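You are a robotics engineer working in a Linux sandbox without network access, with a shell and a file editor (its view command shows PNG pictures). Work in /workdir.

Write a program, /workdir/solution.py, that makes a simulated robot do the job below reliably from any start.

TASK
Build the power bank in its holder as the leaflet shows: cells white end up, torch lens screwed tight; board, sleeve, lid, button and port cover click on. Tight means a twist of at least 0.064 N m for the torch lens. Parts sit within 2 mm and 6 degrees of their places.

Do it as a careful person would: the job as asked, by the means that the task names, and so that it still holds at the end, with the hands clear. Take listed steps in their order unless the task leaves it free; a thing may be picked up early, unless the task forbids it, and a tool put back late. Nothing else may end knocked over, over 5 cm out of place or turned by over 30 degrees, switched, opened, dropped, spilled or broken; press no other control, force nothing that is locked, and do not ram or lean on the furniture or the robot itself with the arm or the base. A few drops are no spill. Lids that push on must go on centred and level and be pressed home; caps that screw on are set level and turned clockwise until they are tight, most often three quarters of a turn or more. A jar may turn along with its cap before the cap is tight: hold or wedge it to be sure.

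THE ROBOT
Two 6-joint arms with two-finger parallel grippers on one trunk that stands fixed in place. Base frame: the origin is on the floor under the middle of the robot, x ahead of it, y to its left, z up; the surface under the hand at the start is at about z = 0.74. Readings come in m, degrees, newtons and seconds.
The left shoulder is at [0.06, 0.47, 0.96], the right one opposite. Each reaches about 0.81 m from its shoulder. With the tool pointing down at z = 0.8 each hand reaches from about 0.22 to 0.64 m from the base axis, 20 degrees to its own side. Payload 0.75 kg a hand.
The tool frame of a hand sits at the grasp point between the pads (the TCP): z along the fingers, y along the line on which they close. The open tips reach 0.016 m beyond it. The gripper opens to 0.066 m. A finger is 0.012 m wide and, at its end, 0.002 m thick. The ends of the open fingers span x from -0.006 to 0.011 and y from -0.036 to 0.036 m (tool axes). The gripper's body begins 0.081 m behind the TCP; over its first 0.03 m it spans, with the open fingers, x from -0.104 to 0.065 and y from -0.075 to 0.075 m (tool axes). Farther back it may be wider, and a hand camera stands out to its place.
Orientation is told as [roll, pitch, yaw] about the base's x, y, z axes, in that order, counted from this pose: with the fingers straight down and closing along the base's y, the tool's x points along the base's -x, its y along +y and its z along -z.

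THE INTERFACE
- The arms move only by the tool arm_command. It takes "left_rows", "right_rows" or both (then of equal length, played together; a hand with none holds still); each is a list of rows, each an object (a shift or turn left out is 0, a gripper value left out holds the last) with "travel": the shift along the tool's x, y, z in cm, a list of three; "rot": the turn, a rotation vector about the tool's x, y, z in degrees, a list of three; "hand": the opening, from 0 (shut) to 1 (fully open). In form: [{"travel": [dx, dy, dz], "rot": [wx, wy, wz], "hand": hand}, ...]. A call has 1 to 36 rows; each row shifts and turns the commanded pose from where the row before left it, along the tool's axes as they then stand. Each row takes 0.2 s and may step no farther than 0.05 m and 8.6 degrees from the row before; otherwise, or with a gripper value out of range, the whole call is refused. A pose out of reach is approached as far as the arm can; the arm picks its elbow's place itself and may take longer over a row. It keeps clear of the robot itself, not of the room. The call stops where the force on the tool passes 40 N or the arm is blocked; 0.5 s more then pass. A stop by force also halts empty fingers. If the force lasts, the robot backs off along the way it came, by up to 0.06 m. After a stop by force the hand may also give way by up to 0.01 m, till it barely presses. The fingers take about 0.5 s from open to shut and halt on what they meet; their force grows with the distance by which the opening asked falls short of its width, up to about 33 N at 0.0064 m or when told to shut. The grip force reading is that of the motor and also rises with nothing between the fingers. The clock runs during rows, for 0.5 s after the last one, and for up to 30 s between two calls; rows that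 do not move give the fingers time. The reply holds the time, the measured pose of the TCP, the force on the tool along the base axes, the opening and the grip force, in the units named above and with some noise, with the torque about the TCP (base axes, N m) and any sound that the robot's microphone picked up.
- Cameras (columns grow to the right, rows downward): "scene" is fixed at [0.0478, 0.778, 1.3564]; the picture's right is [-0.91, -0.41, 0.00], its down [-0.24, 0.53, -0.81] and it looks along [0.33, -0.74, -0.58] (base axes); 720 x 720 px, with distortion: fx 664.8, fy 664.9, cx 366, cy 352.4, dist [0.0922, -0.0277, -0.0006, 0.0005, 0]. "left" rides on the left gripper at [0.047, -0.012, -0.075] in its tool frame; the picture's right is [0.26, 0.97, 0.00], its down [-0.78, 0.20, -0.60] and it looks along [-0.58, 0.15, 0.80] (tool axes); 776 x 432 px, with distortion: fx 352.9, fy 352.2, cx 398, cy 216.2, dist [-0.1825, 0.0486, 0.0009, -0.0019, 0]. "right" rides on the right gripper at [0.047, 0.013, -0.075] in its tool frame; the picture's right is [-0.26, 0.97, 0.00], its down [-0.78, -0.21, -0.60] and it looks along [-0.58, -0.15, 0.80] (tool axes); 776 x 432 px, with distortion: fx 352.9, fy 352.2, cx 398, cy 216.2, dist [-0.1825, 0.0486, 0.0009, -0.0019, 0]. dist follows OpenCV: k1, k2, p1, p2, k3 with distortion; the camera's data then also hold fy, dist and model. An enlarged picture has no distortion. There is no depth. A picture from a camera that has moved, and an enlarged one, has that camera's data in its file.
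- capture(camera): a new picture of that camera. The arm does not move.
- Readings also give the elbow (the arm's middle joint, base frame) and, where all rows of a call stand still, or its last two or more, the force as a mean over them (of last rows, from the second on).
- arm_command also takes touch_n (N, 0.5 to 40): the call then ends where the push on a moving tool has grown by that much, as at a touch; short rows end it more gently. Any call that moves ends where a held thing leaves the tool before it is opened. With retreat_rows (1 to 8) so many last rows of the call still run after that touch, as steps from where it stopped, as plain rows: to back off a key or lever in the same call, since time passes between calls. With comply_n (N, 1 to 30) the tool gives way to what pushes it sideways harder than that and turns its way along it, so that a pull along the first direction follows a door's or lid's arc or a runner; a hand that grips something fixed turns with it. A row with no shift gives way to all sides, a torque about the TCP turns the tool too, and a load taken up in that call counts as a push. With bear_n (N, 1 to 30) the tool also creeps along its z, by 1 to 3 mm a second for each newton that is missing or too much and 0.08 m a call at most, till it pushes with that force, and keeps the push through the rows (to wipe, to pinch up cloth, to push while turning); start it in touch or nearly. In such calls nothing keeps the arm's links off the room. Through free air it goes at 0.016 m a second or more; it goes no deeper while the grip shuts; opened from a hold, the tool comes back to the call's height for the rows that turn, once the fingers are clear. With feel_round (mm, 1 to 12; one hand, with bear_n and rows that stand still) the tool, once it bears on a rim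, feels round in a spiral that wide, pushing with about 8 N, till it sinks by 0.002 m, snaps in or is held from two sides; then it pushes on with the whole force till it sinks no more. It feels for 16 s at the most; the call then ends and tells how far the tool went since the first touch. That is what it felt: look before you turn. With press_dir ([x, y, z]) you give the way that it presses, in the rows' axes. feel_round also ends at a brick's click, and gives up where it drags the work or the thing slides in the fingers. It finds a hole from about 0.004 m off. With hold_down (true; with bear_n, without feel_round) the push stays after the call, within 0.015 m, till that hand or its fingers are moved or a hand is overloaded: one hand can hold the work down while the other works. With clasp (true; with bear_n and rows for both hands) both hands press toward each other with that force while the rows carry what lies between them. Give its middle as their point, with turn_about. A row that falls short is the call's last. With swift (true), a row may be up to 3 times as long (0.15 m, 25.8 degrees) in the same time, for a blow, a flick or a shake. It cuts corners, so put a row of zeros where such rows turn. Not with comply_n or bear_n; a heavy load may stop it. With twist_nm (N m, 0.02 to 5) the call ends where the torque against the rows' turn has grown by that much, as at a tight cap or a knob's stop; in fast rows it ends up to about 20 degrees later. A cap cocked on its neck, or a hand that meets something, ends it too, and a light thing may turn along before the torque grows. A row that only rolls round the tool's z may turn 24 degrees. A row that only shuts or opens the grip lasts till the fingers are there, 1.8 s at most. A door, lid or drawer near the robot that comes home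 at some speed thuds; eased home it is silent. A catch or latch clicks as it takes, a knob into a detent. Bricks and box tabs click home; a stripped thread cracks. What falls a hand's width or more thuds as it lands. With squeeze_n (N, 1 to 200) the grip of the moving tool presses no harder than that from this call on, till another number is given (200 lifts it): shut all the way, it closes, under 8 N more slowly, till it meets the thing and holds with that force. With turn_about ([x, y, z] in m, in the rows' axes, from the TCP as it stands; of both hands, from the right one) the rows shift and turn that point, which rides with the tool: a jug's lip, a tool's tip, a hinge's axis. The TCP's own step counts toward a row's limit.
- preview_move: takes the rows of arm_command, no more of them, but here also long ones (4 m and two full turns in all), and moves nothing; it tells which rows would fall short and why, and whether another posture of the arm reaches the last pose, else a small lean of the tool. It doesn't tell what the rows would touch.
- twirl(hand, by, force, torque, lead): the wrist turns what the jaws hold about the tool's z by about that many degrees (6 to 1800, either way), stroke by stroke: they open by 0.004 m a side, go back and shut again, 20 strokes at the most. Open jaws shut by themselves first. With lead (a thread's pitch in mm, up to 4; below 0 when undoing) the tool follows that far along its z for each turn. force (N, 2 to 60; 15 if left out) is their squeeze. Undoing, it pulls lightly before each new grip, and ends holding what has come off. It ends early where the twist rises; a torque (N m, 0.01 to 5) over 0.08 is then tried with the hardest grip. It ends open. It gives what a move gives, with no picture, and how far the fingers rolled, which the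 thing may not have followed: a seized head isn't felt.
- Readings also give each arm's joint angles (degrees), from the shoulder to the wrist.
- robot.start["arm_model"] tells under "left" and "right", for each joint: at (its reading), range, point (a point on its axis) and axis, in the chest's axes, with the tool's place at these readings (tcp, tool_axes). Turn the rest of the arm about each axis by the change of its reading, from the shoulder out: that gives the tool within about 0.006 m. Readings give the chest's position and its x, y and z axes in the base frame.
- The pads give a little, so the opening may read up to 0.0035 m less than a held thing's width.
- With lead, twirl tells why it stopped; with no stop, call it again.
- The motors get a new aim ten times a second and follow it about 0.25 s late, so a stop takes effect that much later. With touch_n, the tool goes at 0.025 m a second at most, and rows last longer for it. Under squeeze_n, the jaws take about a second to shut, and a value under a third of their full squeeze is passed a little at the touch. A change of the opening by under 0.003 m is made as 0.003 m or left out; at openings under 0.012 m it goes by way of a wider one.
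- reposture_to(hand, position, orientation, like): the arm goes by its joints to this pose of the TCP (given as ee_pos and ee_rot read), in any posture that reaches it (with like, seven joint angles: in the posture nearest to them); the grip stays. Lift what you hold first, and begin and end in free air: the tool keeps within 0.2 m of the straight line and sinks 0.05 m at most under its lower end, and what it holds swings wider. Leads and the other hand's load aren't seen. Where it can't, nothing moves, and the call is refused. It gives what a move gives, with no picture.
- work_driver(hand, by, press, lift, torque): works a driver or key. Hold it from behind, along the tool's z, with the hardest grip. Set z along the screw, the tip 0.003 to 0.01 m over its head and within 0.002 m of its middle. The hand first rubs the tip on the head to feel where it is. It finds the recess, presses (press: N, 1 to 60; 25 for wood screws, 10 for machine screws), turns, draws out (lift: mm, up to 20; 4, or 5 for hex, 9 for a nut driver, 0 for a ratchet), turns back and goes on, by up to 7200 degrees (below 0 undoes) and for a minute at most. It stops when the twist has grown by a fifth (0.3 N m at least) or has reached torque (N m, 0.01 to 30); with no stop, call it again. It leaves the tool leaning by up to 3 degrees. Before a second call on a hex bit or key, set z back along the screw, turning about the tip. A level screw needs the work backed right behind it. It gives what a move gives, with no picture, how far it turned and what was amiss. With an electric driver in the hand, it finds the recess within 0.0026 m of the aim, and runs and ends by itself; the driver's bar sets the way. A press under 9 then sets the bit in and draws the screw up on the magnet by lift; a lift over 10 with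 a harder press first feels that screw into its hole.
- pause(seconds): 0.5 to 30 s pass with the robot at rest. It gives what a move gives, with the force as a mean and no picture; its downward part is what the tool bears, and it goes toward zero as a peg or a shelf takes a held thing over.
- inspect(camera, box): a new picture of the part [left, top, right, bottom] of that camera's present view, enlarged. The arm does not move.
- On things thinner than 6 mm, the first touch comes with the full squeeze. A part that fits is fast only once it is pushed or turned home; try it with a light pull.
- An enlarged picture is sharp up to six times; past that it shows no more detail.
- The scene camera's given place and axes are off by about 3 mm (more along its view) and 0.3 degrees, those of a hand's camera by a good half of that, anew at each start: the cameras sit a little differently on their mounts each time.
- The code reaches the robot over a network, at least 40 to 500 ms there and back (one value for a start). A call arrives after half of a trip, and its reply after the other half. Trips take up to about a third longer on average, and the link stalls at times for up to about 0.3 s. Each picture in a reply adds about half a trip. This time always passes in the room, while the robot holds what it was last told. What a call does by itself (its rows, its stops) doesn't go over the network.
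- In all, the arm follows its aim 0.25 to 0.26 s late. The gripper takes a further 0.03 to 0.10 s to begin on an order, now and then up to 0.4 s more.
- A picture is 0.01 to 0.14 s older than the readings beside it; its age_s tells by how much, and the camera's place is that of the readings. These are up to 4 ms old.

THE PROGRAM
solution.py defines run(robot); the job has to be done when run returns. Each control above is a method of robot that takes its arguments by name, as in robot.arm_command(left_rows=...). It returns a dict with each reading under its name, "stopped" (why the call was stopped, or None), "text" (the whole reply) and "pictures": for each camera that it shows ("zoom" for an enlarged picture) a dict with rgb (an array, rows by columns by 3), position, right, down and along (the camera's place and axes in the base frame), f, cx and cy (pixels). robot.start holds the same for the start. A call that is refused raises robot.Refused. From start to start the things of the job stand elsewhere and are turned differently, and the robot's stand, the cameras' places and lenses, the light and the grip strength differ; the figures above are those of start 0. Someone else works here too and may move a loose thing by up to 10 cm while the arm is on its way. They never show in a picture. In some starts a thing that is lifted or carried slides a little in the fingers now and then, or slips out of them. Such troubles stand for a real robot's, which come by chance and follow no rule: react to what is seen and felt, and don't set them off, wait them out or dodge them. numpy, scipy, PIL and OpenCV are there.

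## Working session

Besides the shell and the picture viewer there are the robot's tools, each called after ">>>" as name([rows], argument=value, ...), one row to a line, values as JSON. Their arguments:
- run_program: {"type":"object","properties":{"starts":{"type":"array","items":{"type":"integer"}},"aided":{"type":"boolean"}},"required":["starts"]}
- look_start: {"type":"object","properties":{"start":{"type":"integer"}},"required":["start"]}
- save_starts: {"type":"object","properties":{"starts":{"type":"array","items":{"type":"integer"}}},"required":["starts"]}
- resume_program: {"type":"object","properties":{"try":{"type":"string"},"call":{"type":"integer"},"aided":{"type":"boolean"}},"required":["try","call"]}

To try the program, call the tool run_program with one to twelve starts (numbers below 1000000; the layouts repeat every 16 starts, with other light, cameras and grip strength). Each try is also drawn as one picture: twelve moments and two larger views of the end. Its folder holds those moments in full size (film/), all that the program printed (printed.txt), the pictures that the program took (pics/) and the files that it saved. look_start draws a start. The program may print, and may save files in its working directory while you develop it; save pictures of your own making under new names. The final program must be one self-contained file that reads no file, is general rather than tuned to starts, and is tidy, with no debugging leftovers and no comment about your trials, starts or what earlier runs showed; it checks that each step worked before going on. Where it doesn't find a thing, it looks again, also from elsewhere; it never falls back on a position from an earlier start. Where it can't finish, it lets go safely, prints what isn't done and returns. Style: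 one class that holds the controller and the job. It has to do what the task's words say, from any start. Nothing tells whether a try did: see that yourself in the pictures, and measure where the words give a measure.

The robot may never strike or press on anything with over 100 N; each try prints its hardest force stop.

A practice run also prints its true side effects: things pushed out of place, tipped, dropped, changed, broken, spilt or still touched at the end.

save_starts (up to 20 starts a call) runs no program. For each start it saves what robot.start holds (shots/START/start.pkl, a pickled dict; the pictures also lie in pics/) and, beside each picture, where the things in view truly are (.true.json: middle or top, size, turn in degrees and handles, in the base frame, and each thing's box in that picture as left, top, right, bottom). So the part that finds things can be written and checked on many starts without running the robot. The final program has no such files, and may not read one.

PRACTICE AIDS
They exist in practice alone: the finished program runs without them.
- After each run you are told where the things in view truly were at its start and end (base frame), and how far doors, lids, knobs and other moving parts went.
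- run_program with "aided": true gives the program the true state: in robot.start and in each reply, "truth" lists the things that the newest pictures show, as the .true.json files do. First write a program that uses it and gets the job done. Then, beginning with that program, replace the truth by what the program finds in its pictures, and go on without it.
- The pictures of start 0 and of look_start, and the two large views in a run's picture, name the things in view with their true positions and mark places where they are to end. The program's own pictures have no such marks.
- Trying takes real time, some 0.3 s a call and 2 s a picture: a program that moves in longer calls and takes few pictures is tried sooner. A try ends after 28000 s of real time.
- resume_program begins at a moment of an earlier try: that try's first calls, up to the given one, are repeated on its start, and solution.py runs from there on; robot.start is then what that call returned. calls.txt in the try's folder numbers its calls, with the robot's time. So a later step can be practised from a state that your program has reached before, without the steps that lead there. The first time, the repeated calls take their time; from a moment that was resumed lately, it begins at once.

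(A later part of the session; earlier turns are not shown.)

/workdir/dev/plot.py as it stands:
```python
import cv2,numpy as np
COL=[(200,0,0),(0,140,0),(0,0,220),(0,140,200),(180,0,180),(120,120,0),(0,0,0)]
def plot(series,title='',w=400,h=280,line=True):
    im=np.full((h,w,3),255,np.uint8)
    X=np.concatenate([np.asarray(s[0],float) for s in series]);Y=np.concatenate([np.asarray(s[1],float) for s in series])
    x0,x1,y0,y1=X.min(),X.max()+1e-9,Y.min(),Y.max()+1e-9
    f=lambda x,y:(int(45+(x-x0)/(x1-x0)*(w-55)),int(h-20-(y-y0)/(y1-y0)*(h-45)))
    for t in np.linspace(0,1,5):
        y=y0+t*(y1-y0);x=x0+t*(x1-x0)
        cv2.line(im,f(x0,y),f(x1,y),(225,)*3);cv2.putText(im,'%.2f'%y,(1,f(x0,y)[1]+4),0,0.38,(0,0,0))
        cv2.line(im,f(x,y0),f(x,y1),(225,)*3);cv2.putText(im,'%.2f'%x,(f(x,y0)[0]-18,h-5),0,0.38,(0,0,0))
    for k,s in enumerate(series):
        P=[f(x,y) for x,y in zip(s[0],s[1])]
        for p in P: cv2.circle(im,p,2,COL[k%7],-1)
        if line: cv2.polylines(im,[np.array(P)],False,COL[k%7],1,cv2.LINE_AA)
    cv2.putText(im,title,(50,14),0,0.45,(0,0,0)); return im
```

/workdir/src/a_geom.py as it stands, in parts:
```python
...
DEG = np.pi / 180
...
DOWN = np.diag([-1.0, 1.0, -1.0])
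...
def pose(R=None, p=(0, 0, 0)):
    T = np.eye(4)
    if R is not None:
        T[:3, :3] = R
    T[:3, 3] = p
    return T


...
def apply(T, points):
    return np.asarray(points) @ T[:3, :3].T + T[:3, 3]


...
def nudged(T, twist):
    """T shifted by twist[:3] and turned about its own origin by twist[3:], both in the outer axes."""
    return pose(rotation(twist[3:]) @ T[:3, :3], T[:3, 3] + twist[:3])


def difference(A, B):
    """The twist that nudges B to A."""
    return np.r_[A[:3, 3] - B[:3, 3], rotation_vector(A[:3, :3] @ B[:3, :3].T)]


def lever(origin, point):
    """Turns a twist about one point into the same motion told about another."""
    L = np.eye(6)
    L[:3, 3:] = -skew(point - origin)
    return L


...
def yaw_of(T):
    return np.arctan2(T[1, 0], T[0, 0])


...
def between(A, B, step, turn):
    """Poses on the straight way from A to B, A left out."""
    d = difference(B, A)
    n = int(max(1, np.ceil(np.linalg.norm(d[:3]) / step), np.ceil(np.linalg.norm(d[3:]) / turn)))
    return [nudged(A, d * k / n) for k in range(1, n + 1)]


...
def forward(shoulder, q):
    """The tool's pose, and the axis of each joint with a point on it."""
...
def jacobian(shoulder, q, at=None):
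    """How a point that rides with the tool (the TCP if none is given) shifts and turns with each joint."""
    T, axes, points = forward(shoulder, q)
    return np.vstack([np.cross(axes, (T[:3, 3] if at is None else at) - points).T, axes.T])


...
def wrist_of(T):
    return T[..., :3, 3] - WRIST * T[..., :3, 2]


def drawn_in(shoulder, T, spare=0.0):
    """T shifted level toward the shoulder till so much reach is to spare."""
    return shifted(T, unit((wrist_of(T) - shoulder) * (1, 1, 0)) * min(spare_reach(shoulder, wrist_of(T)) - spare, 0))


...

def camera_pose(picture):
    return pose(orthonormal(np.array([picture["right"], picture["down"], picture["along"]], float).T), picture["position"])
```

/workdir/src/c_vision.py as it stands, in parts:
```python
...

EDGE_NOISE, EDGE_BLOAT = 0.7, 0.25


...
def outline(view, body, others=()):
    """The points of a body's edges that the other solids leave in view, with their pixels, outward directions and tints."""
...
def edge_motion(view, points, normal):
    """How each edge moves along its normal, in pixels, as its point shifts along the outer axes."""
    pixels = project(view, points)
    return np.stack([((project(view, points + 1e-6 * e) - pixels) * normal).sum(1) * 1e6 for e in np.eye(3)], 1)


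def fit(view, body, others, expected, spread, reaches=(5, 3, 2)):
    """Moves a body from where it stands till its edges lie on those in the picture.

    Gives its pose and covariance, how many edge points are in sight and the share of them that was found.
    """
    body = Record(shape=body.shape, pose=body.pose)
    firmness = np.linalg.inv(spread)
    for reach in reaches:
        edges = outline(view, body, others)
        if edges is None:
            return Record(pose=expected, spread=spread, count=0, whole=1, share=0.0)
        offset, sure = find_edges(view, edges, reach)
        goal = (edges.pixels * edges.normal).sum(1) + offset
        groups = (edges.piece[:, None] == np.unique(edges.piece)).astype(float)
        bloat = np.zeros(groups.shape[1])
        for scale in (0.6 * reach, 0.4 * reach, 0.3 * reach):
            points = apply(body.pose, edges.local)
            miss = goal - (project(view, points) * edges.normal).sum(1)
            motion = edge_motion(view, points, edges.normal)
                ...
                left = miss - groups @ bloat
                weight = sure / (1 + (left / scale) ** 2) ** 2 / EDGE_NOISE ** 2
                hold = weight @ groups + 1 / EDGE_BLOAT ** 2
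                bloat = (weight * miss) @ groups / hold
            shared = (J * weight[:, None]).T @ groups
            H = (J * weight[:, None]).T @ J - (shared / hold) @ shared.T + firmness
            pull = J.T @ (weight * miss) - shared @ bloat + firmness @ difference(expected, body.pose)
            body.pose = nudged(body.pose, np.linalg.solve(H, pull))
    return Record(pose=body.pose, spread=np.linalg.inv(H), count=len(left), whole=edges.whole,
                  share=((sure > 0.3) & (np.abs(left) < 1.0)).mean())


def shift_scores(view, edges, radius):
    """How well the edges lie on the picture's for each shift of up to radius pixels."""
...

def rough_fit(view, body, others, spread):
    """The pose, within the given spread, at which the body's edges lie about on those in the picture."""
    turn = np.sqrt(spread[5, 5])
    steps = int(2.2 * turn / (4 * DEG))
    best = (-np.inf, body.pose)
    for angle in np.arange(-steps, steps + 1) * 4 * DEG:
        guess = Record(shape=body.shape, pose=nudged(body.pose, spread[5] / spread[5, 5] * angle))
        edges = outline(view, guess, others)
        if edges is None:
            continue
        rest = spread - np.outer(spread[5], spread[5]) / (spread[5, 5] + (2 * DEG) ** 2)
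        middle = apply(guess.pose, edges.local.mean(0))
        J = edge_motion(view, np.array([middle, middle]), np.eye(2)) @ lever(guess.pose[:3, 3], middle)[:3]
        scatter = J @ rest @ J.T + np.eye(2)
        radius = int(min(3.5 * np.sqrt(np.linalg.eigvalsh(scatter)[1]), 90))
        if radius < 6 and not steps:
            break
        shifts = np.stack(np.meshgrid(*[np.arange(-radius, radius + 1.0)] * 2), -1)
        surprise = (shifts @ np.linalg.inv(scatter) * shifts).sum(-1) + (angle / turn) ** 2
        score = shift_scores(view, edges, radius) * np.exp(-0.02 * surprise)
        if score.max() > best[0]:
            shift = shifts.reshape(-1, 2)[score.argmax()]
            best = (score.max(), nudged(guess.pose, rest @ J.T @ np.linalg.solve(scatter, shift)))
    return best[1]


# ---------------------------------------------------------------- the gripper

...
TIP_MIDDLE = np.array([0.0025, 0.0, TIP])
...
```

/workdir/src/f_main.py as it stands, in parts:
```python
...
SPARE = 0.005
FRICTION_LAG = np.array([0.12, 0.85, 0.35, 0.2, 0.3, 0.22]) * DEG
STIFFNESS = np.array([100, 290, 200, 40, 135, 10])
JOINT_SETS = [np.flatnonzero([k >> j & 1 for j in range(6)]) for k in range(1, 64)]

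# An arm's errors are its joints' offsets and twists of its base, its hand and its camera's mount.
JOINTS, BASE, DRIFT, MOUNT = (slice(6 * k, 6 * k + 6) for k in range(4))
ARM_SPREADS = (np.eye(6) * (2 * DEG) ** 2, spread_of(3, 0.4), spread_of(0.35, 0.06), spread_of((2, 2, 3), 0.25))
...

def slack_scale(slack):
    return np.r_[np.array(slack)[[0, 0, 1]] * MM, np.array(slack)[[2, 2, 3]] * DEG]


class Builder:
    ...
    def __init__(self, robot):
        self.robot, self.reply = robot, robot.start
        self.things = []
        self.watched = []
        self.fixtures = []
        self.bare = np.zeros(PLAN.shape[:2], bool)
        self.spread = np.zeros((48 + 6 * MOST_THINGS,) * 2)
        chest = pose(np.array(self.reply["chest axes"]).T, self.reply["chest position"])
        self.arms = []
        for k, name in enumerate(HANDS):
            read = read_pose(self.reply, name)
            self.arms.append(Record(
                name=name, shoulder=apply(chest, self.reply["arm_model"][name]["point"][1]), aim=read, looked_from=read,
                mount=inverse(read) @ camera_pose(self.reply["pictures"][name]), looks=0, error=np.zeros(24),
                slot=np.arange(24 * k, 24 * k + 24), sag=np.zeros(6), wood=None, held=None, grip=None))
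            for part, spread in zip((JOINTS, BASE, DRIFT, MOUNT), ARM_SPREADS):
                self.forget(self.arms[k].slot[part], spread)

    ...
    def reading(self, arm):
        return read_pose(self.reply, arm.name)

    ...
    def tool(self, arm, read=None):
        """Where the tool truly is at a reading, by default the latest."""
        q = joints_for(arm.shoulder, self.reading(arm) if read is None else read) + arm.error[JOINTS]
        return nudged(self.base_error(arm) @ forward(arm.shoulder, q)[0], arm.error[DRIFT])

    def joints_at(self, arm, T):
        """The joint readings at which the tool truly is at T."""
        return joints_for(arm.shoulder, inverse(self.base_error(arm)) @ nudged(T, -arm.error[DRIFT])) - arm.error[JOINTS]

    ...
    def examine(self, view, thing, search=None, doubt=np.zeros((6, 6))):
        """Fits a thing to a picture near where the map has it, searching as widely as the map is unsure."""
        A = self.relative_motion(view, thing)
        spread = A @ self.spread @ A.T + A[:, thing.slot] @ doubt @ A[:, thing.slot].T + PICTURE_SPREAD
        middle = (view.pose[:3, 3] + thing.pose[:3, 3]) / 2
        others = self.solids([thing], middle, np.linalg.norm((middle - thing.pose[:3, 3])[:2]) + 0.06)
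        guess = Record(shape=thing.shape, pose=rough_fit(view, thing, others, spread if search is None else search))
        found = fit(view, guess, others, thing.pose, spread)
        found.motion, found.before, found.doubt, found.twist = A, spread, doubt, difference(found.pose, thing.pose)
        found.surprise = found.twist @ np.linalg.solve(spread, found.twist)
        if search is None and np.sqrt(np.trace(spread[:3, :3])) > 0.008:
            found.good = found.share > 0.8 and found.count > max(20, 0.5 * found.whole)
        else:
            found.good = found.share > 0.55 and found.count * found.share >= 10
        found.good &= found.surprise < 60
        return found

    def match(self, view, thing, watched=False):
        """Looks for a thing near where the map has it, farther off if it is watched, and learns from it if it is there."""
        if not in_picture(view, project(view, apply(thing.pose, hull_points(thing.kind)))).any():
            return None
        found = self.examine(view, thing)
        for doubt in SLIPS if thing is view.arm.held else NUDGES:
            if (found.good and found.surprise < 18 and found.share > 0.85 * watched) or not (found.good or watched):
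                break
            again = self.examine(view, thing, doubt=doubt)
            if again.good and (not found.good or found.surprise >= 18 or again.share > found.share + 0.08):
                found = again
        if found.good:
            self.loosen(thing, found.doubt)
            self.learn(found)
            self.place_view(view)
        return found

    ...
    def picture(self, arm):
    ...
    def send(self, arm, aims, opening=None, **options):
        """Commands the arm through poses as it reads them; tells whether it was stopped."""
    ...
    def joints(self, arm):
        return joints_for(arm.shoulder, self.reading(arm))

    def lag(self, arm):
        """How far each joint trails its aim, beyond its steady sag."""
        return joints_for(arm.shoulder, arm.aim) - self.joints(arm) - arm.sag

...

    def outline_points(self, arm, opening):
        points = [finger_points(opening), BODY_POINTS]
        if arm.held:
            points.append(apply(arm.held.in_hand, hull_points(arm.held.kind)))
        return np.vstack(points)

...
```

```bash
cd /workdir; grep -l "feel_round" -r dev old runs/*/calls.txt 2>/dev/null | head; grep -l "bear_n" -r dev old runs/*/calls.txt 2>/dev/null | head; ls dev old; cat dev/y1.py
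```

```text
dev/e6.py
dev/e6.py
dev:
ba.py
bot.py
core.py
dims.py
dry.py
e2.py
e3.py
e4.py
e5.py
e6.py
e7.py
e8.py
e9.py
harness.py
k1.py
k10.py
k11.py
k2.py
k3.py
k4.py
k5.py
k6.py
k7.py
k8.py
k9.py
kin.py
lib.py
mont.py
offline.py
ortho.py
p1.py
p2.py
plot.py
rect.py
seed1.py
shapes2.py
shapes_dev.py
show.py
t1.py
t2.py
t3.py
t4.py
t5.py
t6.py
t7.py
t8.py
v
v1.py
v10.py
v11.py
v12.py
v13.py
v2.py
v3.py
v4.py
v5.py
v6.py
v7.py
v8.py
v9.py
x1.py
x2.py
x3.py
x4.py
y1.py

old:
c_vision_multi.py

def angles(T):
    R=T[:3,:3]@DOWN.T
    return [np.arctan2(R[2,1],R[2,2])/DEG,-np.arcsin(R[2,0])/DEG,np.arctan2(R[1,0],R[0,0])/DEG]
def run(robot):
    s=Traced(Proxy(robot)); out=[]; rng=np.random.default_rng(int(abs(robot.start['left_ee_pos'][0])*1e4))
    for arm in s.arms:
        h=arm.name; s.reply=s.robot.reposture_to(hand=h,position=s.reply[h+'_ee_pos'],orientation=s.reply[h+'_ee_rot'],like=s.reply[h+'_joint angles'])
        arm.aim=read_pose(robot.start if arm is s.arms[0] else last,h); last=s.reply
    def go(arm,qs,tag):
        q0=s.joints(arm); s.send(arm,[forward(arm.shoulder,q)[0] for q in qs]); out.append((arm.name,tag,qs[-1],q0,s.joints(arm),s.reply[arm.name+'_joint angles'],arm.shoulder)); pickle.dump(out,open('out.pkl','wb'))
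    for arm in s.arms:
        s.make_room(arm); side=np.sign(arm.shoulder[1])
        for k in range(14):
            while True:
                az=-side*rng.uniform(10,55)*DEG; r=rng.uniform(0.35,0.68); lean=rng.uniform(-10,40)*DEG
                T=pose(rot_z(az)@rot_y(-lean)@rot_z(rng.uniform(-60,60)*DEG)@DOWN,arm.shoulder+(r*np.cos(az),r*np.sin(az),rng.uniform(-0.06,-0.03)))
                if spare_reach(arm.shoulder,wrist_of(T))>0.02 and T[0,3]<0.55: break
            s.send(arm,between(arm.aim,T,0.03,6*DEG)+[T]); q=joints_for(arm.shoulder,T)
            for sg in (1,-1,1,-1):
                d=sg*np.array([2,2.5,2.5,2,2,2])*DEG*(np.array([1,1,1,1,1,1]) if len(out)%9<2 or len(out)%9>3 else np.array([1,1,-1,1,1,1]))
                go(arm,[q-d*1.2,q-d*1.2,q-d*1.2,q-d/2,q,q],('sag',np.sign(d)))
            e=np.eye(6)[1]*DEG
            for i in range(5): go(arm,[q-2.5*e,q-2.5*e,q-1.0*e,q-0.5*e,q,q],('tap',i))
```

View /workdir/start0/pics/000_scene.png

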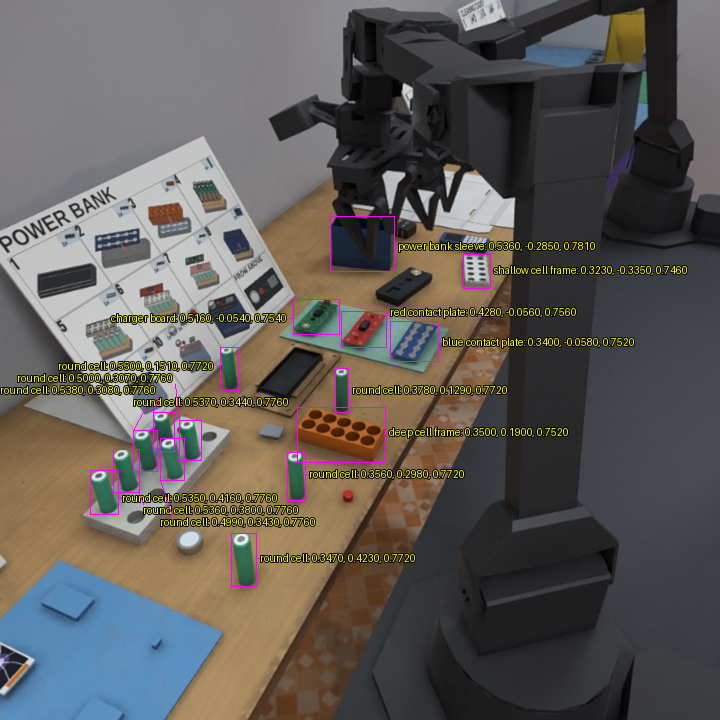

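```bash
cd /workdir; cat dev/e6.py | head -80; grep -l "feel_round\|felt\|spiral" runs/*/printed.txt runs/*/calls.txt 2>/dev/null; cat dev/k11.py | head -80
```

```text
def run(robot):
    b=Bot(robot); h='left'; rng=np.random.default_rng(0); sh=SH[h]
    T0=tool([0.49,0.10,0.87],90,20); b.jgo(h,T0,still=3)
    def rec(tag,G): b.log[-1]+=(tag,G)
    for trial in range(4):
      for mode in ('direct','lift','joint','dither'):
        G=nudged(T0,np.r_[rng.uniform(-0.02,0.02,3),rng.uniform(-3,3,3)*DEG]); C=G.copy()
        b.goto(h,shifted(G,[0,0,0.03]),still=0); b.play(h,[shifted(G,[0,0,0.015]),G,G]); rec((mode,trial,0),G)
        for k in range(1,7):
            R=read_pose(b.last,h); C=nudged(C,difference(G,R))
            if mode=='direct': b.play(h,[C])
            elif mode=='lift': b.play(h,[shifted(C,[0,0,0.008]),shifted(C,[0,0,0.008]),shifted(C,[0,0,0.004]),C])
            elif mode=='joint':
                q=joints_for(sh,C); d=np.array([0.8,-0.8,-1.5,1.5,1.5,1.5])*DEG
                b.play(h,[forward(sh,q+d*f)[0] for f in(1,1,0.5,0)])
            else:
                q=joints_for(sh,C); d=np.array([0.5,-0.5,1.0,1.0,1.0,1.0])*DEG
                b.play(h,[forward(sh,q+d*f)[0] for f in(1,-0.85,0.7,-0.6,0.5,-0.4,0.3,-0.2,0)])
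            rec((mode,trial,k),G)
        for k,dz in((7,0.003),(8,0.008)):
            b.play(h,[shifted(C,[0,0,-dz])]); rec((mode,trial,k),shifted(G,[0,0,-dz]))
    b.save()
    f=open('touch.txt','w')
    def say(tag):
        r=b.last; print(tag,r['t'],'cmd',(b.C[h][:3,3]*1000).round(1),'read',np.array(r['left_ee_pos'])*1000,r['left_ee_rot'],r['left_ft_force'],r['left_torque'],r['left_width'],r['stopped'],[l for l in r['text'].split('\n') if not l.startswith(('left_','right_','chest','t:','left joints'))],file=f,flush=True)
    G=tool([0.37,0.20,0.79],0,0); b.jgo(h,shifted(G,[0,0,0.1]),hand=0); b.goto(h,G); say('above')
    b.play(h,[shifted(G,[0,0,-0.005*k]) for k in range(1,11)],touch_n=4); say('touch4')
    b.play(h,[b.C[h]]*2); say('hold')
    for k in range(4): b.play(h,[shifted(b.C[h],[0,0,-0.004])]); say('down4')
    b.play(h,[shifted(b.C[h],[0,0,0.03])]); say('up30')
    b.play(h,[b.C[h]]*10,bear_n=5); say('bear5')
    b.play(h,[b.C[h]]*10,bear_n=5); say('bear5')
    b.play(h,[b.C[h]]*10,bear_n=20); say('bear20')
    b.play(h,[b.C[h]]*2); say('hold')
    b.play(h,[shifted(b.C[h],[0,0,0.008])]); say('up8')
    b.play(h,[b.C[h]]*5,bear_n=10,feel_round=3); say('feel')
    b.play(h,[b.C[h]]*2); say('hold')
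    b.play(h,[shifted(b.C[h],[0,0,0.03])]); say('up30')
    b.play(h,[shifted(b.C[h],[0,0,-0.005*k]) for k in range(1,21)]); say('ram')
    b.play(h,[b.C[h]]*2); say('hold')
    b.play(h,[shifted(b.C[h],[0,0,0.04])]); say('up40')
import sys; sys.path.insert(0,'/workdir/dev')
from core import *
from plot import plot
ims=[]; ALL=[]
for d in sorted(glob.glob('runs/025*')):
    O=pickle.load(open(d+'/out.pkl','rb'))
    for h in HANDS:
        R=[o for o in O if o[0]==h]; 
        if not R: continue
        sh=R[0][6]; S=[o for o in R if o[1][0]=='sag']
        E=np.array([(o[4]-o[2])/DEG for o in S]); sg=np.array([o[1][1] for o in S]); G=np.array([jacobian(sh,o[2],wrist_of(forward(sh,o[2])[0])+0.07*forward(sh,o[2])[0][:3,2])[2] for o in S])
        txt=''
        for j in range(6):
            X=np.c_[np.ones(len(S)),-sg[:,j],-G[:,j]][:,:3 if j in(1,2,3,4) else 2]; b=np.linalg.lstsq(X,E[:,j],rcond=None)[0]; txt+=' | %s ~%.2f'%(b,np.std(E[:,j]-X@b))
        print(d[-2:],h[0],txt); ALL.append((E,sg,G))
        T=[o for o in R if o[1][0]=='tap']; out=[]
        for k in range(0,len(T)-4,5):
            D=[]
            for o in T[k:k+5]:
                g=forward(sh,o[2])[0]; P=apply(g,(0,0,0.01))-0.03*UP; loc=apply(inverse(g),P); J=jacobian(sh,o[2],P); dd=J@(o[4]-o[2]); z=dd[2]; dd=dd-J[:,1]*dd[2]/J[2,1]
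                Rz=rot_z(o[2][0]); D.append(np.r_[(dd[:3]@Rz)[:2]*1000,z*1000,dd[3:]@Rz/DEG])
            D=np.array(D); out.append(np.r_[T[k][2][2]/DEG,D.mean(0),D.std(0,ddof=1)])
        out=np.array(out); print('  mean of means',out[:,1:7].mean(0),'sd of means',out[:,1:7].std(0),'within',np.sqrt((out[:,7:]**2).mean(0)))
        if h=='left' and d[-1]=='8': print(out[np.argsort(out[:,0])].round(1))
for j in (1,2,4):
    ims.append(plot([(np.concatenate([-G[sg[:,j]==s,j] for E,sg,G in ALL]),np.concatenate([E[sg[:,j]==s,j] for E,sg,G in ALL])) for s in(1,-1)],'j%d'%j,w=440,h=330,line=False))
save(mont(ims,3))
```

```bash
cd /workdir; cat dev/core.py dev/offline.py dev/v10.py dev/dry.py; cat dev/show.py
```

```text
import glob,os,sys,json,pickle
for _f in ['src/a_geom.py','src/b_shapes.py','dev/shapes2.py','src/c_vision.py','src/d_parts.py']+sorted(glob.glob('/workdir/src/e_*.py')):
    _p=os.path.join('/workdir',_f); exec(compile(open(_p).read(),_p,'exec'))
open('/tmp/main_all.py','w').write(open('/workdir/src/f_main.py').read()+open('/workdir/src/g_job.py').read())
exec(compile(open('/tmp/main_all.py').read(),'/tmp/main_all.py','exec'))
sys.path.insert(0,'/workdir/dev')
from mont import mont
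np.set_printoptions(suppress=True,precision=2,linewidth=200)
U6=np.r_[[1000]*3,[1/DEG]*3]
def fmt(v): return '['+' '.join('%.1f'%x for x in v)+']'
def fp(T): return fmt(np.r_[T[:3,3]*1000,rotation_vector(T[:3,:3]@rot_z(-yaw_of(T)))[:2]/DEG,yaw_of(T)/DEG])
def loadall(path):
    out=[]
    with open(path,'rb') as f:
        while True:
            try: out.append(pickle.load(f))
            except EOFError: return out
def rundir(r):
    c=sorted(glob.glob('/workdir/runs/%03d_*'%int(r))) if str(r).isdigit() else [r]
    return c[0]
def load_pic(png):
    p=json.load(open(png[:-4]+'.json')); p['rgb']=cv2.imread(png)[:,:,::-1].copy(); return p
def views_of(r):
    """call number -> (view, things)"""
    d=rundir(r); tape=loadall(d+'/tape.pkl'); shots=[t for t in tape if t[1] in('capture','inspect')]
    pngs=[p for p in sorted(glob.glob(d+'/pics/*.png'),key=lambda p:int(os.path.basename(p).split('_')[0])) if not os.path.basename(p).startswith('000')]
    pngs=pngs[len(pngs)-len(shots):] if len(pngs)>=len(shots) else pngs
    file={t[0]:p for t,p in zip(shots,pngs)}
    out={}
    for n,name,P,w,mount,things in loadall(d+'/views.pkl'):
        if n in file: out[n]=(file[n],name,P,w,mount,things)
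    return out
def open_view(rec):
    f,name,P,w,mount,things=rec
    v=make_view(load_pic(f),finger_screens(w,mount)); v.pose=P; v.name=name; v.width=w; v.mount=mount
    return v,[Record(kind=k,pose=T,shape=SHAPES[k],good=g,held=h) for k,T,g,h in things]
def overlay(v,things,scale=2,crop=None,label=''):
    im=np.clip(v.rgb,0,255).astype(np.uint8)[:,:,::-1]
    x0,y0,x1,y1=crop or (0,0,*v.size)
    im=cv2.resize(im[y0:y1,x0:x1],None,fx=scale,fy=scale,interpolation=cv2.INTER_CUBIC)
    for t in things:
        e=outline(v,t,[s for o in things if o is not t for s in placed_solids(o)])
        if e is None: continue
        col=(0,255,255) if getattr(t,'good',True) else (255,0,255)
        for p in ((e.pixels-(x0,y0)+0.5)*scale-0.5): cv2.circle(im,(int(round(p[0])),int(round(p[1]))),0 if scale<1.5 else 1,col,-1)
    cv2.putText(im,label,(4,16),0,0.55,(0,255,0),1)
    return im
def save(im,path='/workdir/dev/v/a.png'):
    if os.path.exists(path): os.remove(path)
    cv2.imwrite(path,im)
import sys; sys.path.insert(0,'/workdir/dev')
from core import *
NAMES={'blue contact plate':'blue','deep cell frame':'deep','round cell':'cell','shallow cell frame':'shallow','red contact plate':'red','charger board':'board','power bank sleeve':'sleeve','power bank lid':'lid'}
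def truth(start):
    T=[]
    for f in glob.glob('/workdir/shots/%d/pics/*.true.json'%(start%16)):
        d=json.load(open(f)); d=d['things'] if isinstance(d,dict) and 'things' in d else d
        for t in d:
            if t['name'] in NAMES and not any(np.linalg.norm(np.array(t['centre'])-u['centre'])<0.003 for u in T): T.append(t)
    return [(NAMES[t['name']],flat_pose(*t['centre'][:2],t['foot_top_z'][0],t['yaw']*DEG)) for t in T]
class Tape:
    """plays back the pictures of a run"""
    Refused=ValueError
    def __init__(s,d):
        s.d=d; s.tape=loadall(d+'/tape.pkl'); s.start=s.tape[0][3]; s.V=views_of(d); s.n=0
    def seek(s,b,n):
        s.n=n; b.reply=[t[3] for t in s.tape if t[0]<n and t[1]!='capture'][-1]
        return [a for a in b.arms if a.name==s.V[n][1]][0]
    def capture(s,camera): return dict(pictures={camera:load_pic(s.V[s.n][0])})
# replays the survey of a run offline
import sys,time,resource; sys.path.insert(0,'/workdir/dev')
from offline import *
def replay(d):
    tp=Tape(d); b=Builder(tp); views=[]
    for n in list(tp.V)[:14 if '019_' in d else 22]: views.append(b.picture(tp.seek(b,n)))
    for arm in b.arms:
        own=[v for v in views if v.arm is arm]; arm.wood=wood_colour(own)
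        for v in own: v.wood=arm.wood
    return b,views
if __name__=='__main__':
  for d in sys.argv[1:]:
    c=time.process_time(); b,views=replay(d)
    for k in SIGNS: b.discover(views,k)
    T=truth(int(d.split('start')[1])); err=[min(np.linalg.norm((t.pose-P)[:2,3]) for t in b.all_of(k))*1000 for k,P in T if b.all_of(k)]
    print(d,'missing',[(k,b.missing(k)) for k in SIGNS if b.missing(k)],'err %.0f %.0f'%(np.median(err),max(err)),'cpu %.0f'%(time.process_time()-c),'MB',resource.getrusage(0).ru_maxrss//1000,flush=True)
# dry run of solution.py against an ideal robot whose looks always succeed, to catch slips of the pen
import sys,os,pickle,numpy as np
sys.path.insert(0,'/workdir/dev'); import p1
W=p1.world(int(sys.argv[1]) if len(sys.argv)>1 else 0)
os.makedirs('/tmp/dry',exist_ok=True); os.chdir('/tmp/dry')
exec(compile(open('/workdir/solution.py').read(),'/workdir/solution.py','exec'))
from scipy.spatial.transform import Rotation as Ro
class Dry:
    Refused=ValueError
    def __init__(s):
        s.start=W.robot.start; s.T={h:read_pose(s.start,h) for h in HANDS}; s.M={h:inverse(s.T[h])@camera_pose(s.start['pictures'][h]) for h in HANDS}; s.r=dict(s.start); s.r['stopped']=None
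    def arm_command(s,**kw):
        for h in HANDS:
            for row in kw.get(h+'_rows',[]):
                assert np.linalg.norm(row['travel'])<5 and np.linalg.norm(row['rot'])<8.6
                s.T[h]=s.T[h]@pose(rotation(np.array(row['rot'])*DEG),np.array(row['travel'])/100); s.r['t']+=0.2
                if 'hand' in row: s.r[h+'_width']=max(row['hand']*0.066,G[0]-0.0012)
            s.r[h+'_ee_pos']=s.T[h][:3,3].copy(); s.r[h+'_ee_rot']=Ro.from_matrix(s.T[h][:3,:3]@DOWN).as_euler('xyz',degrees=True)
        s.r['t']+=0.5; s.r['text']=''; return dict(s.r)
    def twirl(s,**kw): return dict(s.r)
    def capture(s,camera):
        C=s.T[camera]@s.M[camera]; p=dict(s.start['pictures'][camera]); p.update(position=C[:3,3],right=C[:3,0],down=C[:3,1],along=C[:3,2])
        return dict(pictures={camera:p})
G=[0]
FRICTION_LAG=FRICTION_LAG*1e-3
_pick=Builder.pick
def pick(s,c): G[0]=c.grip.width; _pick(s,c)
Builder.pick=pick
def survey(s,*a):
    if not s.things:
        s.view_from(s.arms[0],(0.3,0.3,1.09),(0.4,0.3,0.74))
        for t in W.things: s.add_thing(t.kind,t.pose,np.eye(6)*1e-6)
        while s.missing('cell'): s.add_thing('cell',flat_pose(0.3,0.3+0.03*s.missing('cell'),TABLE),np.eye(6)*1e-6)
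        s.fixtures=W.fixtures; s.bare=W.bare
Builder.survey=survey
Builder.match=lambda s,v,t,w=0: Record(good=True,count=50,whole=50,share=1,surprise=0,spread=np.eye(6)*1e-8)
def push(s,arm,f,p,_p=Builder.push):
    T=s.tool(arm); r=_p(s,arm,f,p); s.slide(arm,T); return r
Builder.push=push
run(Dry()); print(open('log.txt').read()[-1500:])
import sys; sys.path.insert(0,'/workdir/dev')
from core import *
import argparse
ap=argparse.ArgumentParser(); ap.add_argument('run'); ap.add_argument('n',nargs='*',type=int); ap.add_argument('-s',type=float,default=1); ap.add_argument('-c',type=int,nargs=4); ap.add_argument('-k',type=int,default=2); ap.add_argument('-p',action='store_true'); ap.add_argument('-o',default='a')
a=ap.parse_args(); V=views_of(a.run)
if not a.n: print(list(V)); sys.exit()
ims=[]
for n in a.n:
    n=min(V,key=lambda m:abs(m-n)); v,th=open_view(V[n]); ims.append(overlay(v,[] if a.p else th,a.s,a.c,'%d %s'%(n,v.name)))
save(mont(ims,min(a.k,len(ims))),'/workdir/dev/v/%s.png'%a.o)
```

```bash
cd /workdir; cp -r src old/src_1520; python3 - <<'E'
import re
p='src/c_vision.py'; s=open(p).read()
a=s.index('def rough_fit('); b=s.index('# ---------------------------------------------------------------- the gripper')
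s=s[:a]+'''def rough_fits(view, body, others, spread):
    """The few poses, within the given spread, at which the body's edges lie about on those in the picture."""
    turn = np.sqrt(spread[5, 5])
    steps = int(2.2 * turn / (4 * DEG))
    peaks = []
    for angle in np.arange(-steps, steps + 1) * 4 * DEG:
        guess = Record(shape=body.shape, pose=nudged(body.pose, spread[5] / spread[5, 5] * angle))
        edges = outline(view, guess, others)
        if edges is None:
            continue
        rest = spread - np.outer(spread[5], spread[5]) / (spread[5, 5] + (2 * DEG) ** 2)
        middle = apply(guess.pose, edges.local.mean(0))
        J = edge_motion(view, np.array([middle, middle]), np.eye(2)) @ lever(guess.pose[:3, 3], middle)[:3]
        scatter = J @ rest @ J.T + np.eye(2)
        radius = int(min(3.5 * np.sqrt(np.linalg.eigvalsh(scatter)[1]), 90))
        if radius < 6 and not steps:
            break
        shifts = np.stack(np.meshgrid(*[np.arange(-radius, radius + 1.0)] * 2), -1)
        surprise = (shifts @ np.linalg.inv(scatter) * shifts).sum(-1) + (angle / turn) ** 2
        score = shift_scores(view, edges, radius) * np.exp(-0.02 * surprise)
        for _ in range(3 if np.trace(spread[:3, :3]) > WIDE_SEARCH ** 2 else 1):
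            shift = shifts.reshape(-1, 2)[score.argmax()]
            peaks.append((score.max(), nudged(guess.pose, rest @ J.T @ np.linalg.solve(scatter, shift))))
            score[np.linalg.norm(shifts - shift, axis=-1) < 8] = -1
    poses = []
    for score, T in sorted(peaks, key=lambda peak: -peak[0]):
        if score > 0.65 * max(peak[0] for peak in peaks) and all(np.linalg.norm((T - P)[:3, 3]) > WIDE_SEARCH for P in poses):
            poses.append(T)
    return poses[:3] or [body.pose]


'''+s[b:]
s=s.replace('EDGE_NOISE, EDGE_BLOAT = 0.7, 0.25','EDGE_NOISE, EDGE_BLOAT = 0.7, 0.25\nWIDE_SEARCH = 0.008')
open(p,'w').write(s)
p='src/f_main.py'; s=open(p).read()
a=s.index('        guess = Record(shape=thing.shape, pose=rough_fit('); b=s.index('    def match(')
s=s[:a]+'''        found = max((fit(view, Record(shape=thing.shape, pose=guess), others, thing.pose, spread)
                     for guess in rough_fits(view, thing, others, spread if search is None else search)),
                    key=lambda f: f.share * f.count ** 0.2 * np.exp(-0.01 * f.surprise))
        found.motion, found.before, found.doubt = A, spread, doubt
        width = np.sqrt(np.trace(spread[:3, :3])) if search is None else 0
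        if width > WIDE_SEARCH:
            found.good = found.share > (0.9 if width > 2.5 * WIDE_SEARCH else 0.8) and found.count > max(20, 0.5 * found.whole)
        else:
            found.good = found.share > 0.55 and found.count * found.share >= 10
        found.good &= found.surprise < 60
        return found

'''+s[b:]
open(p,'w').write(s)
p='src/c_vision.py'; s=open(p).read()
s=s.replace("return Record(pose=expected, spread=spread, count=0, whole=1, share=0.0)","return Record(pose=expected, twist=np.zeros(6), surprise=0.0, spread=spread, count=0, whole=1, share=0.0)")
s=s.replace('''    return Record(pose=body.pose, spread=np.linalg.inv(H), count=len(left), whole=edges.whole,
                  share=((sure > 0.3) & (np.abs(left) < 1.0)).mean())''','''    twist = difference(body.pose, expected)
    return Record(pose=body.pose, twist=twist, surprise=twist @ firmness @ twist, spread=np.linalg.inv(H), count=len(left),
                  whole=edges.whole, share=((sure > 0.3) & (np.abs(left) < 1.0)).mean())''')
open(p,'w').write(s)
E
(python3 dev/v10.py runs/021_start29 runs/021_start30 runs/021_start16 > /tmp/a.txt 2>&1 &  python3 dev/v10.py runs/021_start18 runs/021_start19 runs/021_start24 > /tmp/b.txt 2>&1; wait); cat /tmp/a.txt /tmp/b.txt
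```

```text
runs/021_start29 missing [] err 5 7 cpu 44 MB 158
runs/021_start30 missing [] err 2 4 cpu 46 MB 158
runs/021_start16 missing [] err 2 4 cpu 48 MB 173
runs/021_start18 missing [('rack', 1)] err 8 9 cpu 47 MB 164
runs/021_start19 missing [('rack', 1)] err 10 14 cpu 50 MB 164
runs/021_start24 missing [] err 7 10 cpu 50 MB 184
```

```bash
cd /workdir; python3 - <<'E'
p='src/f_main.py'; s=open(p).read()
a=s.index('    def lag(self, arm):'); b=s.index('    def outline_points(')
s=s[:a]+'''    def aim_for(self, arm, q, drive=0.0):
        """The command that brings the joints to q, each driven against its friction one way or the other (-1 to 1)."""
        droop, friction = looseness(arm.shoulder, q)
        return forward(arm.shoulder, q + drive * friction - droop - arm.trim)[0]

    def anchor(self, arm):
        """Sets the arm's command, which some controls leave unknown, to where the arm stands."""
        arm.aim = drawn_in(arm.shoulder, self.aim_for(arm, self.joints(arm)))
        try:
            self.reply = self.robot.reposture_to(hand=arm.name, position=arm.aim[:3, 3].tolist(), orientation=read_angles(arm.aim),
                                                 like=self.reply[arm.name + "_joint angles"])
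        except self.robot.Refused:
            arm.aim = self.reading(arm)

    def follow(self, arm, path, opening=None, **options):
        """Moves the tool along true poses, leading each joint by what its friction holds it back."""
        q, drive, aims = self.joints(arm), np.zeros(6), []
        for T in path:
            step = self.joints_at(arm, T) - q
            q = q + step
            drive = np.clip(drive + 8 * step / looseness(arm.shoulder, q)[1], -1, 1)
            aims.append(self.aim_for(arm, q, drive))
        return self.send(arm, aims + aims[-1:], opening, **options)

    def slide(self, arm, goal, step=0.012, **options):
        return self.follow(arm, between(self.tool(arm), goal, step, 5 * DEG), **options)

    def miss(self, arm, goal, point):
        """The twist from the tool to its goal, told about a point in the tool's axes."""
        return difference(goal @ pose(None, point), self.tool(arm) @ pose(None, point))

    def tap(self, arm, goal, point, depth=0.0, lift=0.005):
        """Comes down on a pose, or so much past it, by the shoulder alone, which repeats far better than a move of all joints."""
        q = self.joints_at(arm, goal)
        J = jacobian(arm.shoulder, q, apply(goal, point))
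        high, low = (q + SHOULDER * height / J[2, 1] for height in (lift, -depth))
        self.send(arm, [self.aim_for(arm, high, -SHOULDER)] * 2
                  + [self.aim_for(arm, low + share * (high - low), SHOULDER) for share in (1, 0.5, 0, 0)])
        return J

    def steer(self, arm, goal, slack, point=TIP_MIDDLE, tries=6):
        """Brings the tool to its goal in free air, within the slack (mm level, mm up, degrees of tilt and of turn)."""
        for _ in range(tries):
            J = self.tap(arm, goal, point)
            miss = self.miss(arm, goal, point)
            arm.trim = np.clip(arm.trim - 0.6 * np.linalg.solve(J, miss), -MOST_TRIM, MOST_TRIM)
            if np.abs(miss / slack_scale(slack)).max() < 1:
                return True
        return False

'''+s[b:]
a=s.index('FRICTION_LAG = '); b=s.index('# An arm\'s errors')
s=s[:a]+'''STIFFNESS = np.array([100, 290, 200, 40, 135, 10])
SHOULDER = np.eye(6)[1]
MOST_TRIM = 1.0 * DEG

'''+s[b:]
s=s.replace('sag=np.zeros(6)','trim=np.zeros(6)')
s=s.replace('''def slack_scale(slack):''','''def looseness(shoulder, q):
    """How far each joint droops under the arm's weight, and how far its friction holds it back."""
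    T = forward(shoulder, q)[0]
    reach = np.linalg.norm((wrist_of(T) + 0.07 * T[:3, 2] - shoulder)[:2])
    return np.array([0, 2.2 * reach, 0.45, 0, 0, 0]) * DEG, np.array([0.07, 1.65 * reach, 0.25, 0.1, 0.12, 0.1]) * DEG


def slack_scale(slack):''')
open(p,'w').write(s)
p='src/a_geom.py'; s=open(p).read()
s=s.replace('''def camera_pose(picture):''','''def read_angles(T):
    """A tool's orientation as the robot tells it."""
    R = T[:3, :3] @ DOWN
    return (np.array([np.arctan2(R[2, 1], R[2, 2]), -np.arcsin(R[2, 0]), yaw_of(R)]) / DEG).tolist()


def camera_pose(picture):''')
open(p,'w').write(s)
E
tail -c 1500 runs/021_start18/log.txt; grep -n "PLAN\|REL\|FIN\|!" runs/021_start18/log.txt | cut -c1-220 | tail -50
```

```text
().release(carry); say(s.t(),'REL',part.kind,fp(inverse(s.goal(carry.task))@part.pose),'sd',fmt(np.sqrt(np.diag(part.seen.spread))*U6))
                         ~~~~~~~~~~~~~~~^^^^^^^
  File "solution.py", line 1530, in release
    self.confirm(arm, part)
    ~~~~~~~~~~~~^^^^^^^^^^^
  File "solution.py", line 1432, in confirm
    raise RuntimeError(f"the {thing.kind} isn't where it should be")
RuntimeError: the lens isn't where it should be

During handling of the above exception, another exception occurred:

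Traceback (most recent call last):
  File "solution.py", line 1698, in run
    try: s.build()
         ~~~~~~~^^
  File "solution.py", line 1620, in build
    self.install(kind, base, at)
    ~~~~~~~~~~~~^^^^^^^^^^^^^^^^
  File "solution.py", line 1685, in install
    s.checkpoint(kind); super().install(kind,*a)
                        ~~~~~~~~~~~~~~~^^^^^^^^^
  File "solution.py", line 1569, in install
    self.recover(part)
    ~~~~~~~~~~~~^^^^^^
  File "solution.py", line 1541, in recover
    self.search(part.kind, part.pose[:3, 3])
    ~~~~~~~~~~~^^^^^^^^^^^^^^^^^^^^^^^^^^^^^
  File "solution.py", line 1152, in search
    raise LookupError(f"the {kind} is nowhere to be seen")
LookupError: the lens is nowhere to be seen

left err [1.4 1.0 -0.3 -6.2 -0.0 -0.6] [2.8 2.5 0.3 -0.4 -0.8 0.1] [-0.1 -0.1 0.3 0.0 -0.0 -0.0] [0.1 1.6 0.4 -0.2 0.1 -0.1]
right err [0.2 -0.3 0.0 -2.3 0.4 1.9] [-2.7 -2.5 -0.6 -0.1 0.3 0.0] [0.1 -0.2 0.0 -0.0 -0.0 -0.0] [2.1 1.3 -1.3 0.0 -0.1 0.0]
2:46 45s PLAN blue [302.0 -80.5 750.6 0.1 -0.2 89.5] left direct cost 1.7 lean -8 at [-15.0 0.0 0.1] cpu 0.3
15:69 110s REL blue [0.7 0.9 -0.7 -0.1 0.0 0.0] sd [0.0 0.1 0.2 0.2 0.5 0.1]
16:69 110s PLAN deep [346.3 69.2 739.7 -0.0 0.1 104.5] left direct cost 0.4 lean 8 at [0.0 0.0 18.9] cpu 0.3
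34:103 152s REL deep [0.0 -0.1 0.0 -0.1 0.3 0.1] sd [0.1 0.1 0.1 0.1 0.3 0.0]
35:103 152s PLAN cell [361.6 179.4 740.0 0.0 -0.2 -0.2] left direct cost 0.3 lean 0 at [0.0 0.0 59.7] cpu 0.5
49:124 179s REL cell [-0.8 -0.6 0.0 -0.4 0.4 0.0] sd [0.7 0.4 0.9 0.4 0.6 1.5]
50:124 179s PLAN cell [501.7 204.4 739.3 -0.1 -0.1 -0.8] left direct cost 0.2 lean 0 at [0.0 0.0 59.7] cpu 0.5
65:157 217s REL cell [-1.0 0.3 0.4 -0.1 0.7 0.0] sd [0.2 0.8 1.0 0.7 0.3 1.5]
66:157 217s PLAN cell [412.1 273.3 743.3 -0.5 -0.1 -2.7] left direct cost 0.3 lean 0 at [0.0 0.0 59.7] cpu 0.5
80:178 245s REL cell [-0.4 -0.3 0.1 -0.2 0.5 0.0] sd [0.3 0.7 0.9 0.7 0.3 1.5]
81:178 245s PLAN cell [450.2 275.2 743.4 -0.2 -0.2 3.4] left direct cost 0.2 lean 8 at [0.0 0.0 59.9] cpu 0.4
95:204 275s REL cell [-0.2 0.1 0.1 -0.3 0.4 -0.0] sd [0.3 0.6 1.0 0.6 0.3 1.5]
96:204 275s PLAN cell [411.2 310.0 743.6 0.5 -0.9 11.3] left direct cost 0.3 lean 8 at [0.0 0.0 59.9] cpu 0.4
110:225 302s REL cell [-0.8 -0.9 0.1 -0.4 0.1 0.0] sd [0.3 0.7 1.1 0.6 0.3 1.5]
111:225 302s PLAN cell [448.8 310.9 743.5 -0.2 -0.4 -7.1] left direct cost 0.4 lean 0 at [0.0 0.0 59.7] cpu 0.4
126:254 341s REL cell [-0.4 -0.7 1.0 -0.6 0.0 -0.0] sd [0.7 0.3 0.9 0.3 0.7 1.5]
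127:254 341s PLAN cell [281.4 299.2 740.5 0.4 -0.2 0.2] left direct cost 0.7 lean 0 at [0.0 0.0 59.7] cpu 0.4
142:285 383s REL cell [-0.8 -0.4 0.9 -0.0 0.1 -0.0] sd [0.5 0.5 1.1 0.5 0.5 1.5]
143:285 383s PLAN cell [409.4 346.3 743.2 0.5 -0.9 -3.2] left direct cost 0.9 lean 0 at [0.0 0.0 59.7] cpu 0.5
158:315 422s REL cell [-0.7 -0.5 0.7 -0.1 0.1 -0.0] sd [0.5 0.5 1.0 0.5 0.5 1.5]
159:315 422s PLAN cell [444.5 348.4 742.5 -0.1 -1.2 -3.0] left direct cost 0.9 lean 0 at [0.0 0.0 59.7] cpu 0.4
182:353 478s REL cell [-0.3 -0.2 0.5 -0.2 0.1 0.0] sd [0.5 0.5 1.0 0.5 0.5 1.5]
183:353 478s PLAN cell [445.1 383.6 743.4 0.2 -0.1 20.5] left direct cost 0.9 lean 0 at [0.0 0.0 59.7] cpu 0.4
197:373 504s REL cell [-0.9 0.0 0.9 0.0 0.1 -0.0] sd [0.6 0.6 1.0 0.5 0.5 1.5]
198:373 504s PLAN shallow [336.1 -241.9 739.6 -0.1 0.0 95.9] right direct cost 2.9 lean 32 at [15.0 0.0 7.3] cpu 0.4
204:   ! 383 ['stopped in row 4 (right hand): the held thing left the tool; the commanded pose is now the measured one']
207:386 533s PLAN shallow [326.2 -235.9 739.7 0.2 -0.9 106.9] right direct cost 2.9 lean 32 at [15.0 0.0 7.3] cpu 0.4
227:425 590s REL shallow [-0.6 0.7 -0.2 0.0 -0.2 -0.1] sd [0.1 0.0 0.2 0.2 0.5 0.0]
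228:425 590s PLAN red [388.4 -81.6 750.5 0.0 0.2 89.5] left direct cost 3.1 lean -24 at [-5.0 0.0 7.3] cpu 0.3
241:447 630s REL red [-0.0 -0.5 -0.1 -0.7 0.0 -0.1] sd [0.0 0.2 0.3 0.2 0.3 0.1]
242:447 630s PLAN board [485.6 -140.1 744.4 6.2 -0.4 -61.9] right relay [267.9 40.0 740.0 0.0 0.0 30.0] cost 8.5 lean 0 at [0.0 0.0 4.0] cpu 2.1
250:   ! 462 ['stopped in row 6 (right hand): the held thing left the tool; the commanded pose is now the measured one']
253:467 679s PLAN board [272.3 56.5 740.3 -0.2 0.1 50.9] left direct cost 0.8 lean 8 at [0.0 0.0 3.9] cpu 0.9
266:   ! 495 ['heard: snap']
274:502 726s REL board [-0.1 0.2 -0.8 0.4 -0.2 0.5] sd [0.0 0.1 0.2 0.2 0.4 0.1]
278:515 741s FIN board False [-0.3 0.1 -0.6 0.2 -0.0 0.4]
279:515 741s PLAN sleeve [551.0 -276.6 739.5 0.1 -0.2 92.2] right direct cost 3.4 lean 40 at [15.0 0.0 75.2] cpu 0.4
301:566 815s REL sleeve [3.5 -0.6 2.2 -0.1 2.9 1.9] sd [0.7 0.5 0.3 0.5 0.5 0.1]
302:566 815s FIN sleeve False [3.5 -0.6 2.2 -0.1 2.9 1.9]
303:566 815s PLAN lid [428.1 -321.4 737.2 -0.7 0.1 78.3] right direct cost 2.9 lean 32 at [15.0 0.0 12.1] cpu 0.4
316:   ! 598 ['heard: snap']
324:605 870s REL lid [-1.7 -1.8 -1.9 -4.1 -1.4 -3.1] sd [0.1 0.0 0.2 0.2 0.4 0.0]
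327:   ! 619 ['heard: snap']
329:623 890s FIN lid False [-4.7 0.1 -5.9 0.0 0.1 1.1]
330:623 890s PLAN lens [354.0 339.4 740.0 -0.2 0.3 -0.2] left direct cost 0.3 lean 0 at [0.0 0.0 8.0] cpu 0.8
343:   ! 644 ['fingers rolled: 691.0', 'strokes: 7', 'stopped: the twist at the wrist rose to the torque asked for']
402:    part=carry.arm.held; super().release(carry); say(s.t(),'REL',part.kind,fp(inverse(s.goal(carry.task))@part.pose),'sd',fmt(np.sqrt(np.diag(part.seen.spread))*U6))
```

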